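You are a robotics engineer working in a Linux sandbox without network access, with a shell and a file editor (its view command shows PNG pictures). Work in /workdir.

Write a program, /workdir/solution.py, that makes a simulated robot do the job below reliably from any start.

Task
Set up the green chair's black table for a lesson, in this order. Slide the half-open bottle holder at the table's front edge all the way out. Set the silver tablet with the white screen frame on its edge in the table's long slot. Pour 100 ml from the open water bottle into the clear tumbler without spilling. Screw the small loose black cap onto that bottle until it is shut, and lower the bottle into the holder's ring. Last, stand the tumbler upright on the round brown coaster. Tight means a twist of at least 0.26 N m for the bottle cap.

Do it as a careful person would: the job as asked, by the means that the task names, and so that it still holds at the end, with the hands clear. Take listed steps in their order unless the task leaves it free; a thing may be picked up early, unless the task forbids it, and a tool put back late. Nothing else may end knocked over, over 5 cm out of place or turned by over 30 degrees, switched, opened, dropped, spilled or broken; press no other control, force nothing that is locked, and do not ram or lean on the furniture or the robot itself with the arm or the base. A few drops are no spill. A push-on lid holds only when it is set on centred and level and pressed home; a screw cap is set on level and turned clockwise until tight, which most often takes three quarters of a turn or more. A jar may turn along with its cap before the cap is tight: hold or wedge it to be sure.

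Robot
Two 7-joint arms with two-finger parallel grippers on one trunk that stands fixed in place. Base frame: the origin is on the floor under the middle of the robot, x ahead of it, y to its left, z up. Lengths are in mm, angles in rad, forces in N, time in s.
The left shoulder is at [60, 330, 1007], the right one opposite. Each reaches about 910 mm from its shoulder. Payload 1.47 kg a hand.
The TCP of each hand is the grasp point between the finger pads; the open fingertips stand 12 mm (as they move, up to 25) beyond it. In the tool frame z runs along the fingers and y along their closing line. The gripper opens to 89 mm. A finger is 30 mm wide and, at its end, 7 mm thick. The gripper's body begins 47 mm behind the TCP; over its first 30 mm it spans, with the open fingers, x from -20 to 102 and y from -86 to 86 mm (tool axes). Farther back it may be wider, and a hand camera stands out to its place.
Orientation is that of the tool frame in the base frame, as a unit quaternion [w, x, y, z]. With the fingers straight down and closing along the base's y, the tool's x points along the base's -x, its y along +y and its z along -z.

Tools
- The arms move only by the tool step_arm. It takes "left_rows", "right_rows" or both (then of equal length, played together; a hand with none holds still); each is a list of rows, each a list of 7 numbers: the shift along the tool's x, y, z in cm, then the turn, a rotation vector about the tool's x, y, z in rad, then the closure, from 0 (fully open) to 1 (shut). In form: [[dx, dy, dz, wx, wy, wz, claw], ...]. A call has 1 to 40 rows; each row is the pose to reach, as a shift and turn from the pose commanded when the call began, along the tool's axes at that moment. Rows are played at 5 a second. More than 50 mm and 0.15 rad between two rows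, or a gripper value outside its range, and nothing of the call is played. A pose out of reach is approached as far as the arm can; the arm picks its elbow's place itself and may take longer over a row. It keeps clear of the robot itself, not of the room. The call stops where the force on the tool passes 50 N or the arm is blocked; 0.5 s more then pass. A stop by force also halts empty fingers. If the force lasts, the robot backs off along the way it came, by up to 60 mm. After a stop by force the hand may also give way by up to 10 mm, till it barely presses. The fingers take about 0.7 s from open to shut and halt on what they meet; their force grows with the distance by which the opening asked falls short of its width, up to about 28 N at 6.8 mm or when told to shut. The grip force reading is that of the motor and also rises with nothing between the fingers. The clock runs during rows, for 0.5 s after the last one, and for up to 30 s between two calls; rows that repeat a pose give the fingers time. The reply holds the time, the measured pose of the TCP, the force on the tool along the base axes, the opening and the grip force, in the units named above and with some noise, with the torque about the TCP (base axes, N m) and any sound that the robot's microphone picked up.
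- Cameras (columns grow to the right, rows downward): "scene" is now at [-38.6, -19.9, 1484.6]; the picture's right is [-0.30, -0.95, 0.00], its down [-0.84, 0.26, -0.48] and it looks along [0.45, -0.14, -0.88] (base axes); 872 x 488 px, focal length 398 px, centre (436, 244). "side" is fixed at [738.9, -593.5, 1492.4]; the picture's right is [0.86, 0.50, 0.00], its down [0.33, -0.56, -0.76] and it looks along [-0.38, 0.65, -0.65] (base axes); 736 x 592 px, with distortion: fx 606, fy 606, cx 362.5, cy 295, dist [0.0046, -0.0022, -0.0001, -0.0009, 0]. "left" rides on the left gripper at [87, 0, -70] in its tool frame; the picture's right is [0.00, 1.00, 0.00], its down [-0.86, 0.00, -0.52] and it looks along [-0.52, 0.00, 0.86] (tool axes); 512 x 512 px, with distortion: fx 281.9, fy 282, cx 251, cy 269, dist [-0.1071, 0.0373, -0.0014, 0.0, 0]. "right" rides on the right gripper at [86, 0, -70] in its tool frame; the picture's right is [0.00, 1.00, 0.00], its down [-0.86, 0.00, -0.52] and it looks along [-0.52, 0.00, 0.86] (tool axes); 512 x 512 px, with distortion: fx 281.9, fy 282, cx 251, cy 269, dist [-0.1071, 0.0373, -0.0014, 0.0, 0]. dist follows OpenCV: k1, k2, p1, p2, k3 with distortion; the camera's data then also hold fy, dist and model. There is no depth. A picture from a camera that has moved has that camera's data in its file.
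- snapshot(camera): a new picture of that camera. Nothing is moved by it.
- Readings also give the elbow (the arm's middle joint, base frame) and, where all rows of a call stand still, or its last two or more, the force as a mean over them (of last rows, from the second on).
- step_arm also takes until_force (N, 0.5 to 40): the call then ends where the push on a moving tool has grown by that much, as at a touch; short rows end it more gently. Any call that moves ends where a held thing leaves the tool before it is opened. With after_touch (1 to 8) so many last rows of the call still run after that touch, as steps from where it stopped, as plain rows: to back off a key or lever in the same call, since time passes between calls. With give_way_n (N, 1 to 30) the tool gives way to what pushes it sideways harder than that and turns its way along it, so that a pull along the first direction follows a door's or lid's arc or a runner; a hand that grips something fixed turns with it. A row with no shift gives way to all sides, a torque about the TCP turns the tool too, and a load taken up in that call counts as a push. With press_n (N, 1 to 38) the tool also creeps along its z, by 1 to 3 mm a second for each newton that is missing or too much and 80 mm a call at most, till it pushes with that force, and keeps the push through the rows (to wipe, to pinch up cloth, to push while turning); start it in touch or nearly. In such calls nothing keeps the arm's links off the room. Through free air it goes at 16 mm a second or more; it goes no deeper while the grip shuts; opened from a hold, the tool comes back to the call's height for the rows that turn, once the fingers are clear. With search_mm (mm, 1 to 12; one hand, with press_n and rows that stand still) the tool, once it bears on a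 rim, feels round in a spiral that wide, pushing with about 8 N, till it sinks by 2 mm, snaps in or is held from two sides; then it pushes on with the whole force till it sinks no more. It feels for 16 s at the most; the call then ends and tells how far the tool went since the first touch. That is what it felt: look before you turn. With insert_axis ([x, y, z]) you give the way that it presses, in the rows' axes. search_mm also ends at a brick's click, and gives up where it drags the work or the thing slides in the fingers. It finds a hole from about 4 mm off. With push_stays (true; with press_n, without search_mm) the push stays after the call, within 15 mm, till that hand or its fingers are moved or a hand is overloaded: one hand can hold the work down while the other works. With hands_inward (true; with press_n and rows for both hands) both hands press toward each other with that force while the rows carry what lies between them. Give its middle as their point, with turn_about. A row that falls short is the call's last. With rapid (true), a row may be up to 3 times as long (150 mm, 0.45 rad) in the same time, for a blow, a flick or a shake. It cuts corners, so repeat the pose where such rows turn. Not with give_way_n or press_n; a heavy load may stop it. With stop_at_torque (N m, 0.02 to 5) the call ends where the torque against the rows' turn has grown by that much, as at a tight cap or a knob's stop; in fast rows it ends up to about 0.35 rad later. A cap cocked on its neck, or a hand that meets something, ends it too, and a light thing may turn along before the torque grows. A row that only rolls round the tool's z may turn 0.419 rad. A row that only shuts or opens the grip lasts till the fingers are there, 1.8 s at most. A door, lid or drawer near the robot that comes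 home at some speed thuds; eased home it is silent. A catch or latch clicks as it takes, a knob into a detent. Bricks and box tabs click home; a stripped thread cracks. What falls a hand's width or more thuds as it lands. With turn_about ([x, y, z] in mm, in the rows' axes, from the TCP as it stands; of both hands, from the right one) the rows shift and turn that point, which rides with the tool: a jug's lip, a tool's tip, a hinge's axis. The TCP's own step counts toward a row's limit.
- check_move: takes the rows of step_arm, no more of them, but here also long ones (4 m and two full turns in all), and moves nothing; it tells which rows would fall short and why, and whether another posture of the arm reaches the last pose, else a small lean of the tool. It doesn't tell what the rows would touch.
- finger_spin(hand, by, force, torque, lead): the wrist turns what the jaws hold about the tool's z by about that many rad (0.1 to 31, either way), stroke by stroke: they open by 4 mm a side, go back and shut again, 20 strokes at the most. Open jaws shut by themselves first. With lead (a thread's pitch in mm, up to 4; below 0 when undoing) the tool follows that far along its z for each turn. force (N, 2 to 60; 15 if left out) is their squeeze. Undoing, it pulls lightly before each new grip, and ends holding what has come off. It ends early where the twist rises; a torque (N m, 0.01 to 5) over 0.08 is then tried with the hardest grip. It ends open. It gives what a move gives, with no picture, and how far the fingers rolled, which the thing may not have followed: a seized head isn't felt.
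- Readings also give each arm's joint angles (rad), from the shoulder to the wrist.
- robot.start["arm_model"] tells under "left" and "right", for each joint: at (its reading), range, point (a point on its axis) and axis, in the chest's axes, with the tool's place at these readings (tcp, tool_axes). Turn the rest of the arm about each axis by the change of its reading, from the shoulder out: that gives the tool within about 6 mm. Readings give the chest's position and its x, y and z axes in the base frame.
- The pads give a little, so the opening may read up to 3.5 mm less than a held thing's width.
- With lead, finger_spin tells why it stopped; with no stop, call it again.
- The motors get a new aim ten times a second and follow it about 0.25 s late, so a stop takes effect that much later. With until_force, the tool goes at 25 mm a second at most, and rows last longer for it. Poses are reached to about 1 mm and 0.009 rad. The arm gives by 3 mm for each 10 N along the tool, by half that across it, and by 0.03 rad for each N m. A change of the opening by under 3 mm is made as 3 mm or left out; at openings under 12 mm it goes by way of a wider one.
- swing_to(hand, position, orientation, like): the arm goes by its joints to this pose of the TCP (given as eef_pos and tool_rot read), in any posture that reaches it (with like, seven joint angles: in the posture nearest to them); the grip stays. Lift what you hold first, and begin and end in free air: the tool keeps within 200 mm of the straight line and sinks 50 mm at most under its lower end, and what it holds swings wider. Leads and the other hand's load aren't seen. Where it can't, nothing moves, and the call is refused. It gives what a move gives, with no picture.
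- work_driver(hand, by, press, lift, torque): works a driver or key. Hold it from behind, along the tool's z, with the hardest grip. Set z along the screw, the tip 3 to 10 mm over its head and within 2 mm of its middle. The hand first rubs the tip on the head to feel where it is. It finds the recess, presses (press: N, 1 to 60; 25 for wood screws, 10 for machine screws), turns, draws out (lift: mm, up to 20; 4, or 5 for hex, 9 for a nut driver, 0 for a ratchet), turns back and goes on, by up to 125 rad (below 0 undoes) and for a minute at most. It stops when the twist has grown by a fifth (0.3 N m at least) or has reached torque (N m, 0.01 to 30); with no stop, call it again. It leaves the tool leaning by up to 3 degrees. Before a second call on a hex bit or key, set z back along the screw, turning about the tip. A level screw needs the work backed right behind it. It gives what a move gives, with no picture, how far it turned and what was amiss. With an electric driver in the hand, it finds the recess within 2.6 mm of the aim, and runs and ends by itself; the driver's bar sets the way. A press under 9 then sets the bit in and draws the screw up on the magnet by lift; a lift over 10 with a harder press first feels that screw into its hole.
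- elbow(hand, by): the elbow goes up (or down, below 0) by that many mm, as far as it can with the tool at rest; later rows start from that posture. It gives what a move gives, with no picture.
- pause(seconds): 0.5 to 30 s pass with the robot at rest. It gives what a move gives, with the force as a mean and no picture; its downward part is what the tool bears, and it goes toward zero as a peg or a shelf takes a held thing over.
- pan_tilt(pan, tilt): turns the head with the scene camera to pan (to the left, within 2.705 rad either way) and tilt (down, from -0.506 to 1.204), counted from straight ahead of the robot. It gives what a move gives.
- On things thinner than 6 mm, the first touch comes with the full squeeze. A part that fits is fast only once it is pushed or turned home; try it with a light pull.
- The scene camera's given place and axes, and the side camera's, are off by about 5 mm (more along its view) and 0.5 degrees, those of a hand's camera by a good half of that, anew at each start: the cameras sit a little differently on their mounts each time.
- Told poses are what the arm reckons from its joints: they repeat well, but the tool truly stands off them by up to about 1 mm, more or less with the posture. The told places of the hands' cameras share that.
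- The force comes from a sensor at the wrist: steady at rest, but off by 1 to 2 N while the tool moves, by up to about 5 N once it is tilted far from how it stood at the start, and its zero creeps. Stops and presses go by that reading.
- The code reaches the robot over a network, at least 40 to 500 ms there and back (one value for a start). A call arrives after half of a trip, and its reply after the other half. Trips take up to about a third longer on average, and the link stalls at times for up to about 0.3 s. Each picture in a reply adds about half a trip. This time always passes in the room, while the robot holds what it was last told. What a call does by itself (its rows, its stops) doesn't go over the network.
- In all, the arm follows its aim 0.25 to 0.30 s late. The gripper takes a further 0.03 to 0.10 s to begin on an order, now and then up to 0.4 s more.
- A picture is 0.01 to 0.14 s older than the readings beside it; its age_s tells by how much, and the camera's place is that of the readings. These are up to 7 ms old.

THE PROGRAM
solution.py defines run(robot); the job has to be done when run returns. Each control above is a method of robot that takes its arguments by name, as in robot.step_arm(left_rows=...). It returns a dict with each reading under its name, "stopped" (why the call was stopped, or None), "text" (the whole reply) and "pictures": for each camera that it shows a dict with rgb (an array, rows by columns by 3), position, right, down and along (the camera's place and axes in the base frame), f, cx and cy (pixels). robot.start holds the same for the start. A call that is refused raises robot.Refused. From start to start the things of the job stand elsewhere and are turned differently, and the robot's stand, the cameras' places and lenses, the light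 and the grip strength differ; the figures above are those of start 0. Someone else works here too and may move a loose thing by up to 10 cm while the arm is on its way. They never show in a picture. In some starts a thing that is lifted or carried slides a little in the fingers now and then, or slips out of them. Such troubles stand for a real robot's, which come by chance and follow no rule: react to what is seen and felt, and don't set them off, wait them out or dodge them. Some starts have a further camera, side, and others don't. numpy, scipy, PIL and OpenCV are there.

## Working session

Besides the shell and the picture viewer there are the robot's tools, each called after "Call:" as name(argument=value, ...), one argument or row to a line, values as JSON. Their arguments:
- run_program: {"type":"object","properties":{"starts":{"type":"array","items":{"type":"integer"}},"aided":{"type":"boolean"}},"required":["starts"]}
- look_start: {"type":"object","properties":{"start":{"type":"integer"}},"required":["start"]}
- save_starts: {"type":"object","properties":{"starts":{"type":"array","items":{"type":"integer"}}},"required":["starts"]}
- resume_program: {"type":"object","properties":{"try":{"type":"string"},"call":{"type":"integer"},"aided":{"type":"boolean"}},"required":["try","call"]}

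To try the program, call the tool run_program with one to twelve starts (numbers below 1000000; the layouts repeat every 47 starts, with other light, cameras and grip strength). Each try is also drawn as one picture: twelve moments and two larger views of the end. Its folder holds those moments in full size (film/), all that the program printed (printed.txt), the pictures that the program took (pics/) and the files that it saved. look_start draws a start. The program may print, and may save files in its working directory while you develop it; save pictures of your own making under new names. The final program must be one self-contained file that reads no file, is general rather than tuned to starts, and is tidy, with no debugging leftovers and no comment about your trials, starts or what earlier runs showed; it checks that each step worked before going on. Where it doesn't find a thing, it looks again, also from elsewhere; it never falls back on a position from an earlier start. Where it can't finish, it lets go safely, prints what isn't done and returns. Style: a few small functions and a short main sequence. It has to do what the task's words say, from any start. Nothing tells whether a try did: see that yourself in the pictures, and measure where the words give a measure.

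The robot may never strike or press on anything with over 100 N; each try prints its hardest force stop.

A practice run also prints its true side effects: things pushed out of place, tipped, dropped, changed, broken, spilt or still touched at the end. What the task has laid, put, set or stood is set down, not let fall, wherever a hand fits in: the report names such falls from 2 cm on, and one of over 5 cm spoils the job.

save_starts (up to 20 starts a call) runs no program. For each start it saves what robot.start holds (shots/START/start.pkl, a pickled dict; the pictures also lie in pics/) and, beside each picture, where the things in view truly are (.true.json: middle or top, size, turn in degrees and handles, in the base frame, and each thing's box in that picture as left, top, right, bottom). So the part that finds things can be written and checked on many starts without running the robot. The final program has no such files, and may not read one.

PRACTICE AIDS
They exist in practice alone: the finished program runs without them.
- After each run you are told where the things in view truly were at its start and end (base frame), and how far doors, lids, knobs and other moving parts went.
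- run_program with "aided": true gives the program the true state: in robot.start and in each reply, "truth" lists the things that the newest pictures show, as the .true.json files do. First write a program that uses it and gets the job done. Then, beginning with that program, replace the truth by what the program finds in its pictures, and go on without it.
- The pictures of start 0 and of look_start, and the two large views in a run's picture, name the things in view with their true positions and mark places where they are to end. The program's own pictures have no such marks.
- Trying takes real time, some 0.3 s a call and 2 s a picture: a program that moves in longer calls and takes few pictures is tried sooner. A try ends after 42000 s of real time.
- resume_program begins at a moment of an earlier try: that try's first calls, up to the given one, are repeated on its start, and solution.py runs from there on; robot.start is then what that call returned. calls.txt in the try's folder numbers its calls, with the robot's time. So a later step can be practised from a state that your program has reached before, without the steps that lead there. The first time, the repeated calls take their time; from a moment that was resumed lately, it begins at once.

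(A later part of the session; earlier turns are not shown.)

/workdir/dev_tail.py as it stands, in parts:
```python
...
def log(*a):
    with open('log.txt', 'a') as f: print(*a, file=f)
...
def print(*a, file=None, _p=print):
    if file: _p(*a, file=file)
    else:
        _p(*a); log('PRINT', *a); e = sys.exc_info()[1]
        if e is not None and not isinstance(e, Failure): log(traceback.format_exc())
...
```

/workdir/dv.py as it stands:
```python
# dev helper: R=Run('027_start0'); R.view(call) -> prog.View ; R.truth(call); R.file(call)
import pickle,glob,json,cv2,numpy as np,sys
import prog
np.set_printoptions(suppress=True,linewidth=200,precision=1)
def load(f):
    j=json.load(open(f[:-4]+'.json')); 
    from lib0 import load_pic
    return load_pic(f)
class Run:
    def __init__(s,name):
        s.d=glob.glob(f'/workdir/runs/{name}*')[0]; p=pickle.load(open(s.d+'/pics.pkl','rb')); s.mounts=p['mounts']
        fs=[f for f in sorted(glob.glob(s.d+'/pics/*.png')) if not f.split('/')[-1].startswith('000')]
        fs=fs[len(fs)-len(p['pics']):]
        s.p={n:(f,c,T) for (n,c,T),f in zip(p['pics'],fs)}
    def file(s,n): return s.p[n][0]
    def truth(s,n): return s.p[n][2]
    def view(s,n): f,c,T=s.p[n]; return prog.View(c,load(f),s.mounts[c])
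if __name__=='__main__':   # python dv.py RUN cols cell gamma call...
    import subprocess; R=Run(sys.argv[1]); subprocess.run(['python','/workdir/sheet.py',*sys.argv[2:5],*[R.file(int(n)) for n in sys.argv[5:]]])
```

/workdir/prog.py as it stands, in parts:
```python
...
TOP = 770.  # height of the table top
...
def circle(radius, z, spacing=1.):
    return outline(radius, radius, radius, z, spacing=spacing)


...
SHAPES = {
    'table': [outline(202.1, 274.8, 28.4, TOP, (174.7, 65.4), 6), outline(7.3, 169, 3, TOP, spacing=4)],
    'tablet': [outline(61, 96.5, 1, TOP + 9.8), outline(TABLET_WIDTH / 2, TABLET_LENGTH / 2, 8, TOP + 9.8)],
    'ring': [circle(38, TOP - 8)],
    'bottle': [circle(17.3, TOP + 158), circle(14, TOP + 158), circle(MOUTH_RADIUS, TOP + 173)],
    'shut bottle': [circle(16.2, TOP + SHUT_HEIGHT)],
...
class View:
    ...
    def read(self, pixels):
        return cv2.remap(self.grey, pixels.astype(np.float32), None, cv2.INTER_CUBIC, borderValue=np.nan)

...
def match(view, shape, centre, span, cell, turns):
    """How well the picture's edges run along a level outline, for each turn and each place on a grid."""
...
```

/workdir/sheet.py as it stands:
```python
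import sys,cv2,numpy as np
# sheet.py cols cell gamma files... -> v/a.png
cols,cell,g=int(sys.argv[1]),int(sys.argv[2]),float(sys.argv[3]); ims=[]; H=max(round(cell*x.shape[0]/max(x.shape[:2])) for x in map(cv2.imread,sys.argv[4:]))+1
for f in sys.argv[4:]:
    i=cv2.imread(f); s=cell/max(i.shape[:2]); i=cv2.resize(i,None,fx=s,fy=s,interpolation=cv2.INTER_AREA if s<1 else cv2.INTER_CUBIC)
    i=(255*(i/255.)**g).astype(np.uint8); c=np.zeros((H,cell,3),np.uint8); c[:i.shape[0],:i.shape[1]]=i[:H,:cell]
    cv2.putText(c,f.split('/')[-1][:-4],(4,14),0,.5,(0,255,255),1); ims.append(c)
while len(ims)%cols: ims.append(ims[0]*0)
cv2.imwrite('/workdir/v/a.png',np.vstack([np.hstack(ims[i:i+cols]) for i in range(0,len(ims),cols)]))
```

```bash
cd /workdir; grep -n 'see coaster rs' -B1 runs/038_start244/log.txt | grep -o '^[0-9]*-#[0-9]*' | tr '\n' ' '; echo; sed -n '/step 6/,/PRINT/p' runs/038_start237/log.txt | cut -c1-190 | sed 's/ q\[[^]]*\]//' | grep -v -E 'travel/swing|withdraw'; echo == 245;  sed -n '/step 3/,$p' runs/038_start245/log.txt | cut -c1-170 | sed 's/ q\[[^]]*\]//' | grep -v -E 'travel/swing|withdraw|see table|water bottle moved' | head -50; python dv.py 038_start244 4 420 0.8 25 39 278 279
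```

```text
311-#277 361-#314 411-#351 461-#388 
== step 6 stand the tumbler on the coaster at call 248
#251 441s overlook/grip l [508.2, 107.1, 1080.4] F [-1.6, 0.2, 0.1] w 88.7   
  see table ls span 30 score 0.62/0.25 ok [ 414.2 -135.1    1.7] err [-0.8 -0.1]
  see coaster l span 12 score 0.95/0.25 ok [ 702.3 -216.8    0. ] err [-2.7  2.2]
  see table ls span 30 score 0.65/0.25 ok [ 414.5 -135.5    1.7] err [-0.5 -0.5]
  see tumbler l span 12 score 0.45/0.25 ok [707.4  44.6   0. ] err [ 2.4 -0.4]
  choose take_tumbler option 2/120 gap 100 (0.2s)
  see tumbler r span 12 score 0.35/0.37 NO [707.4  44.6   0. ] err  true [705.0, 45.0, 816.0]
PRINT Could not stand the tumbler on the coaster: the tumbler is no longer where it was.
== 245
== step 3 pour the water at call 94
  see tumbler l span 12 score 0.71/0.37 ok [642.1   2.2   0. ] err [ 2.1 -0.8]
  see bottle l span 12 score 0.68/0.25 ok [480.5  44.1   0. ] err [0.5 1.1]
  choose lift_bottle option 0/10 gap 22 (0.1s)
#102 170s lift_bottle/grip r [482.6, -50.2, 1060.2] F [0.2, 0.3, 0.2] w 78.8   
  see bottle l span 12 score 0.69/0.25 ok [480.6  44.1   0. ] err [0.6 1.1]
#104 174s approach/move r [483.0, -50.2, 843.2] F [0.4, 0.3, 0.3] w 78.8   
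  see bottle l span 12 score 0.67/0.25 ok [480.6  44.1   0. ] err [0.6 1.1]
#106 176s approach/move r [481.4, -0.7, 836.0] F [0.3, 0.3, 0.3] w 78.8   
  see bottle l span 12 score 0.50/0.25 ok [480.6  44.3   0. ] err [0.6 1.3]
#108 178s approach/move r [480.2, 44.6, 830.4] F [0.4, 0.3, 0.3] w 78.8   
#109 180s take/grip r [480.3, 44.3, 830.5] F [0.3, 0.0, 0.3] w 63.3   
#110 182s lift/move r [480.7, 44.0, 860.1] F [0.6, 0.4, -3.0] w 63.3   
#111 184s check_aloft/feel r [480.4, 44.0, 843.3] F [0.3, 0.1, -2.6] w 63.3 {'until_force': 2.5}  
#112 186s check_aloft/move r [480.7, 44.2, 860.0] F [0.6, 0.4, -2.9] w 63.3   
  see tumbler l span 12 score 0.72/0.25 ok [642.3   2.    0. ] err [ 2.3 -1. ]
  choose plan_pour option 0/15 gap 36 (0.0s)
#117 193s carry/bear r [480.7, 44.2, 859.8] F [0.5, 0.3, -2.7] w 63.3 {'until_force': 3}  
#118 197s carry/bear r [510.6, -23.0, 862.2] F [0.5, 0.4, -3.1] w 63.3 {'until_force': 3}  
#119 199s carry/bear r [525.7, -56.9, 864.5] F [0.4, -0.1, -2.8] w 63.3 {'until_force': 3}  
#120 200s carry/bear r [525.5, -56.6, 864.5] F [0.4, 0.0, -2.8] w 63.3 {'until_force': 3}  
#121 204s carry/bear r [599.2, -89.6, 864.7] F [0.5, 0.4, -2.7] w 63.3 {'until_force': 3}  
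#122 206s carry/bear r [626.6, -100.9, 863.2] F [0.2, -0.1, -2.8] w 63.3 {'until_force': 3}  
  choose watch_tumbler option 0/10 gap 53 (0.0s)
  TRUE #124 tumbler moved [-87.   6.   0.] to [553.   9. 816.]
#124 212s watch_tumbler/move l [619.5, 119.2, 847.6] F [0.3, 0.1, -0.3] w 88.9   
#125 214s check_aloft/feel r [626.4, -100.6, 850.9] F [0.5, 0.4, -2.8] w 63.3 {'until_force': 2.5}  
#126 215s check_aloft/move r [626.2, -100.3, 862.9] F [0.4, 0.6, -2.5] w 63.3   
  search tumbler_wall [638.1 -21.5   0. ] 0.14
PRINT Could not pour the water: the tumbler is no longer where it was.
#132 230s put_back/feel r [626.0, -100.3, 858.1] F [0.5, 0.2, -2.4] w 63.3 {'until_force': 2.5}  
#133 232s put_back/move r [626.0, -99.9, 864.0] F [0.6, 0.3, -2.5] w 63.3   
#134 233s carry/bear r [626.0, -99.8, 863.7] F [0.5, 0.1, -2.5] w 63.3 {'until_force': 3}  
#135 237s carry/bear r [558.9, -71.8, 864.3] F [0.7, 0.1, -2.5] w 63.3 {'until_force': 3}  
#136 240s carry/bear r [525.5, -55.8, 864.2] F [0.2, -0.4, -2.6] w 63.3 {'until_force': 3}  
#137 240s carry/bear r [525.7, -55.9, 864.0] F [0.3, 0.1, -2.6] w 63.3 {'until_force': 3}  
  TRUE #138 tumbler moved [ 0. 58.  0.] to [551.  70. 816.]
#138 244s carry/bear r [492.0, 16.4, 864.6] F [0.0, -0.1, -2.8] w 63.3 {'until_force': 3}  
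  TRUE #139 tumbler moved [ 2. 16.  0.] to [553.  86. 816.]
#139 246s carry/bear r [480.0, 44.9, 863.2] F [0.4, 0.4, -2.5] w 63.3 {'until_force': 3}  
#140 247s carry/bear r [480.3, 44.6, 863.7] F [0.5, 0.3, -2.4] w 63.3 {'until_force': 3}  
#141 248s carry/bear r [480.5, 44.7, 855.3] F [0.2, 0.3, -2.6] w 63.3 {'until_force': 3}  
#142 251s put_back/feel r [480.8, 44.6, 831.0] F [0.4, 0.5, -2.5] w 63.3 {'until_force': 2.5}  stopped in row 11 (right hand): 
#143 253s release/grip r [480.7, 44.4, 831.0] F [0.5, 0.4, 0.3] w 88.9   
  see tumbler l span 12 score 0.01/0.37 NO [642.3   2.    0. ] err  true [558.0, 87.0, 816.0]
  see tumbler llll span 330 score 0.62/0.40 ok [559.9  86.8   0. ] err [ 1.9 -0.2]
  see tumbler l span 12 score 0.63/0.25 ok [559.7  88.    0. ] err [1.7 1. ]
  see bottle l span 12 score 0.64/0.25 ok [481.9  45.2   0. ] err [0.9 1.2]
PRINT Could not pour the water: the right hand finds no room.
  see tumbler l span 12 score 0.60/0.25 ok [559.9  87.8   0. ] err [1.9 0.8]
```

View /workdir/v/a.png

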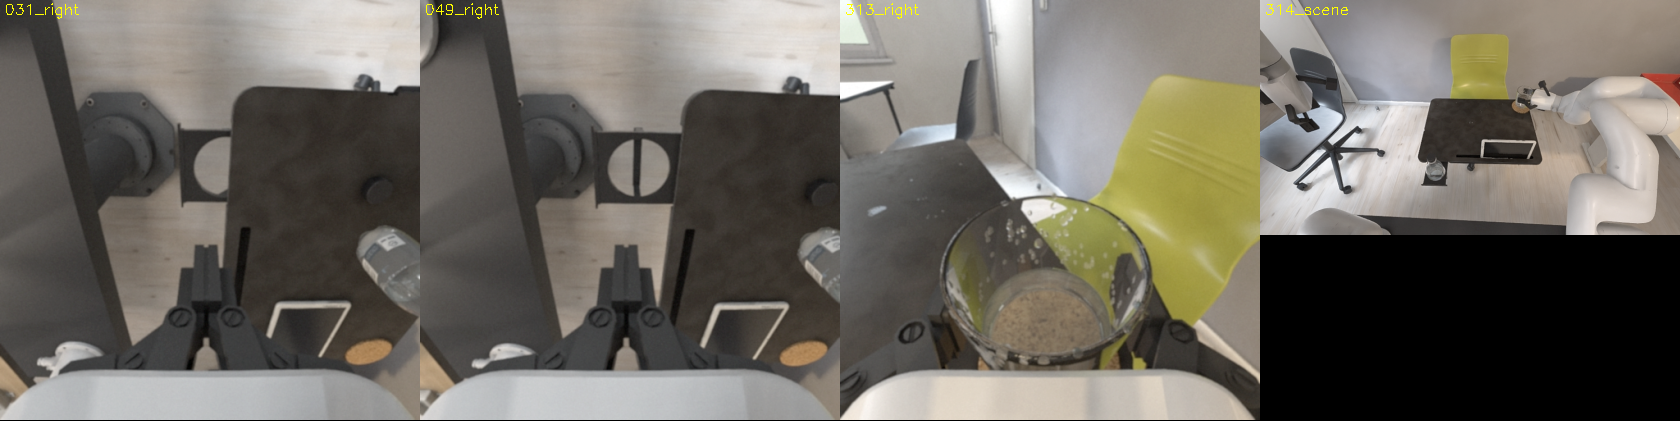

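```bash
cd /workdir; cat > t10.py <<'E'
# score at the true place vs best elsewhere vs at fake old places, for single right views of the tumbler
import sys,glob,re; from dv import *; from prog import *
SH={'rim':SHAPES['tumbler'],'rim+foot':[circle(38.7,TOP+91),circle(32.5,TOP+1)]}
rows=[]
for d in sorted(glob.glob('runs/03[78]_*')):
    R=Run(d[5:]); L=open(d+'/log.txt').read().split('\n')
    for n,(f,c,T) in R.p.items():
        if c!='right' or n<100 or 'tumbler' not in T: continue
        t=np.array(T['tumbler']['centre'],float); v=R.view(n)
        if abs(t[2]-816)>2 or np.linalg.norm(v.position-t)>420: continue
        s=f'{d[13:]}#{n} d{np.linalg.norm(v.position-t):.0f}'
        for k,sh in SH.items():
            sc=np.mean([match(v,x,t,120,1.5,[0]) for x in sh],0)[0]; g=(np.indices(sc.shape)-len(sc)//2)*1.5; r=np.hypot(*g)
            far=sc*(r>28); i=np.unravel_index(far.argmax(),far.shape)
            s+=f' | {sc[r<8].max():.2f} {far.max():.2f}@{r[i]:.0f}'
        rows.append(s)
        if '237' in d and len([x for x in rows if '237' in x])==1: print(n)
for i in range(0,len(rows),3): print('    '.join(rows[i:i+3]))
E
python t10.py
```

```text
259
t107#114 d384 | 0.52 0.37@115 | 0.38 0.27@119    t107#116 d217 | 0.61 0.38@81 | 0.45 0.26@105    t107#118 d165 | 0.55 0.40@92 | 0.35 0.28@91
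t107#288 d383 | 0.53 0.54@108 | 0.44 0.31@108    t107#290 d215 | 0.80 0.36@80 | 0.61 0.22@80    t107#292 d161 | 0.72 0.45@98 | 0.49 0.26@99
t117#274 d387 | 0.64 0.51@120 | 0.48 0.34@120    t117#276 d220 | 0.74 0.39@90 | 0.49 0.23@82    t117#278 d167 | 0.69 0.44@93 | 0.47 0.34@93
t119#113 d382 | 0.49 0.46@110 | 0.31 0.35@129    t119#115 d216 | 0.47 0.47@101 | 0.42 0.22@94    t119#117 d163 | 0.47 0.42@108 | 0.35 0.30@109
t119#290 d381 | 0.48 0.50@122 | 0.41 0.33@122    t119#292 d215 | 0.68 0.41@95 | 0.45 0.28@107    t119#294 d163 | 0.71 0.48@100 | 0.56 0.28@107
t156#106 d345 | 0.45 0.46@120 | 0.43 0.21@118    t156#108 d240 | 0.43 0.46@134 | 0.44 0.27@136    t156#110 d186 | 0.57 0.41@78 | 0.48 0.21@48
t156#290 d381 | 0.41 0.53@136 | 0.37 0.31@130    t156#292 d216 | 0.66 0.43@86 | 0.47 0.23@86    t156#294 d161 | 0.65 0.44@97 | 0.46 0.27@112
t201#114 d379 | 0.62 0.39@102 | 0.42 0.36@123    t201#116 d217 | 0.57 0.45@79 | 0.37 0.24@104    t201#118 d161 | 0.50 0.44@103 | 0.34 0.27@103
t201#291 d379 | 0.59 0.55@111 | 0.51 0.33@111    t201#293 d213 | 0.68 0.41@89 | 0.43 0.22@75    t201#295 d161 | 0.70 0.46@97 | 0.51 0.32@97
t204#249 d384 | 0.55 0.37@111 | 0.44 0.18@120    t204#251 d216 | 0.40 0.31@83 | 0.36 0.22@34    t204#253 d163 | 0.42 0.45@102 | 0.37 0.24@102
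t112#245 d383 | 0.57 0.55@132 | 0.46 0.42@132    t112#247 d212 | 0.75 0.29@72 | 0.50 0.25@137    t112#249 d160 | 0.70 0.41@83 | 0.50 0.29@83
t202#269 d386 | 0.51 0.53@132 | 0.39 0.32@131    t202#271 d220 | 0.69 0.24@75 | 0.40 0.23@148    t202#273 d167 | 0.63 0.36@81 | 0.44 0.23@112
t236#254 d378 | 0.56 0.35@77 | 0.48 0.36@69    t236#256 d211 | 0.69 0.42@104 | 0.45 0.19@103    t236#258 d160 | 0.64 0.48@118 | 0.44 0.29@117
t237#259 d385 | 0.36 0.55@123 | 0.35 0.30@123    t237#269 d385 | 0.37 0.53@123 | 0.35 0.29@123    t237#279 d385 | 0.34 0.54@123 | 0.34 0.28@123
t237#289 d384 | 0.39 0.56@123 | 0.36 0.31@123    t238#250 d380 | 0.67 0.53@120 | 0.51 0.36@119    t238#252 d216 | 0.74 0.41@81 | 0.42 0.31@121
t238#254 d163 | 0.68 0.44@84 | 0.40 0.36@87    t239#258 d387 | 0.53 0.36@108 | 0.48 0.28@75    t239#260 d220 | 0.65 0.34@121 | 0.47 0.20@36
t239#262 d166 | 0.62 0.43@132 | 0.49 0.28@132    t244#263 d388 | 0.53 0.36@89 | 0.45 0.29@80    t244#265 d227 | 0.57 0.39@110 | 0.44 0.22@84
t244#267 d170 | 0.60 0.43@119 | 0.45 0.27@126    t244#300 d389 | 0.51 0.39@89 | 0.45 0.26@77    t244#302 d224 | 0.60 0.38@111 | 0.44 0.22@62
t244#304 d169 | 0.63 0.47@124 | 0.46 0.29@124    t244#337 d389 | 0.52 0.37@91 | 0.45 0.28@78    t244#339 d225 | 0.61 0.40@110 | 0.44 0.22@83
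t244#341 d169 | 0.63 0.43@121 | 0.46 0.27@128    t244#374 d388 | 0.54 0.36@91 | 0.49 0.29@77    t244#376 d228 | 0.60 0.43@109 | 0.44 0.20@119
t244#378 d169 | 0.61 0.45@126 | 0.46 0.28@127    t246#261 d381 | 0.70 0.51@120 | 0.50 0.36@120    t246#263 d211 | 0.77 0.46@112 | 0.52 0.25@139
t246#265 d160 | 0.69 0.48@97 | 0.47 0.36@99    t247#247 d384 | 0.70 0.56@117 | 0.53 0.33@120    t247#249 d220 | 0.77 0.40@115 | 0.45 0.27@122
t247#251 d168 | 0.73 0.47@81 | 0.52 0.34@82    t247#284 d384 | 0.70 0.58@119 | 0.56 0.36@120    t247#286 d221 | 0.68 0.40@115 | 0.46 0.27@120
t247#288 d166 | 0.72 0.47@83 | 0.52 0.38@83    t247#321 d383 | 0.70 0.58@120 | 0.56 0.35@120    t247#323 d221 | 0.72 0.38@116 | 0.46 0.27@120
t247#325 d166 | 0.73 0.47@83 | 0.52 0.35@83    t252#249 d388 | 0.38 0.41@115 | 0.36 0.23@114    t252#251 d219 | 0.55 0.28@77 | 0.42 0.21@86
t252#253 d167 | 0.52 0.39@106 | 0.35 0.26@104
```

```bash
cd /workdir; for d in runs/03[78]_*; do sed -n '/step 6/,$p' $d/log.txt | grep -E 'see coaster|search serve' | awk -v d=${d:13} 'BEGIN{printf "%s: ", d} /see/{printf "%s %s; ", $3,$7} /search/{printf "S %s; ", $NF} END{print ""}'; done; grep -h "see table r " runs/03[2378]_*/log.txt | awk '{print $7}' | cut -d/ -f1 | sort | tr '\n' ' '
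```

```text
t107: l 0.94/0.25; rs 0.31/0.25; l 0.64/0.25; S 0.44; 
t112: 
t117: l 0.96/0.25; rs 0.26/0.25; l 0.64/0.25; S 0.43; 
t119: l 0.92/0.25; rs 0.27/0.25; l 0.62/0.25; S 0.33; 
t156: l 0.80/0.25; rs 0.27/0.25; l 0.62/0.25; S 0.37; 
t201: l 0.91/0.25; rs 0.29/0.25; l 0.59/0.25; S 0.38; 
t202: 
t204: l 0.95/0.25; rs 0.35/0.25; l 0.62/0.25; S 0.7; 
t112: l 0.95/0.25; rs 0.37/0.25; l 0.68/0.25; S 0.52; 
t202: l 0.97/0.25; rs 0.31/0.25; l 0.70/0.25; S 0.6; 
t236: l 0.84/0.25; rs 0.32/0.25; l 0.61/0.25; S 0.47; 
t237: l 0.95/0.25; l 0.96/0.25; l 0.96/0.25; l 0.96/0.25; 
t238: l 0.94/0.25; rs 0.26/0.25; l 0.63/0.25; S 0.49; 
t239: l 0.94/0.25; rs 0.32/0.25; l 0.64/0.25; S 0.34; 
t241: 
t244: l 0.86/0.25; rs 0.24/0.25; l 0.86/0.25; rs 0.24/0.25; l 0.85/0.25; rs 0.24/0.25; l 0.85/0.25; rs 0.23/0.25; 
t245: 
t246: l 0.96/0.25; rs 0.37/0.25; l 0.63/0.25; S 0.55; 
t247: l 0.80/0.25; rs 0.24/0.25; l 0.80/0.25; rs 0.24/0.25; l 0.81/0.25; rs 0.25/0.25; l 0.57/0.25; S 0.59; 
t252: l 0.95/0.25; rs 0.30/0.25; l 0.62/0.25; S 0.45; 
0.34 0.36 0.36 0.36 0.38 0.38 0.38 0.38 0.39 0.39 0.39 0.39 0.39 0.39 0.39 0.39 0.39 0.39 0.40 0.40 0.40 0.40 0.40 0.41 0.41 0.41 0.41 0.41 0.42 0.42 0.42 0.43 0.43 0.43 0.43 0.44 0.44 0.44 0.44 0.44 0.44 0.44 0.45 0.45 0.46 0.46 0.46 0.47 0.47 0.47 0.47 0.47 0.48 0.48 0.48 0.48 0.49 0.49 0.49 0.49 0.49 0.50 0.50 0.50 0.52 0.52 0.52 0.52 0.53 0.53 0.53 0.53 0.60 
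```

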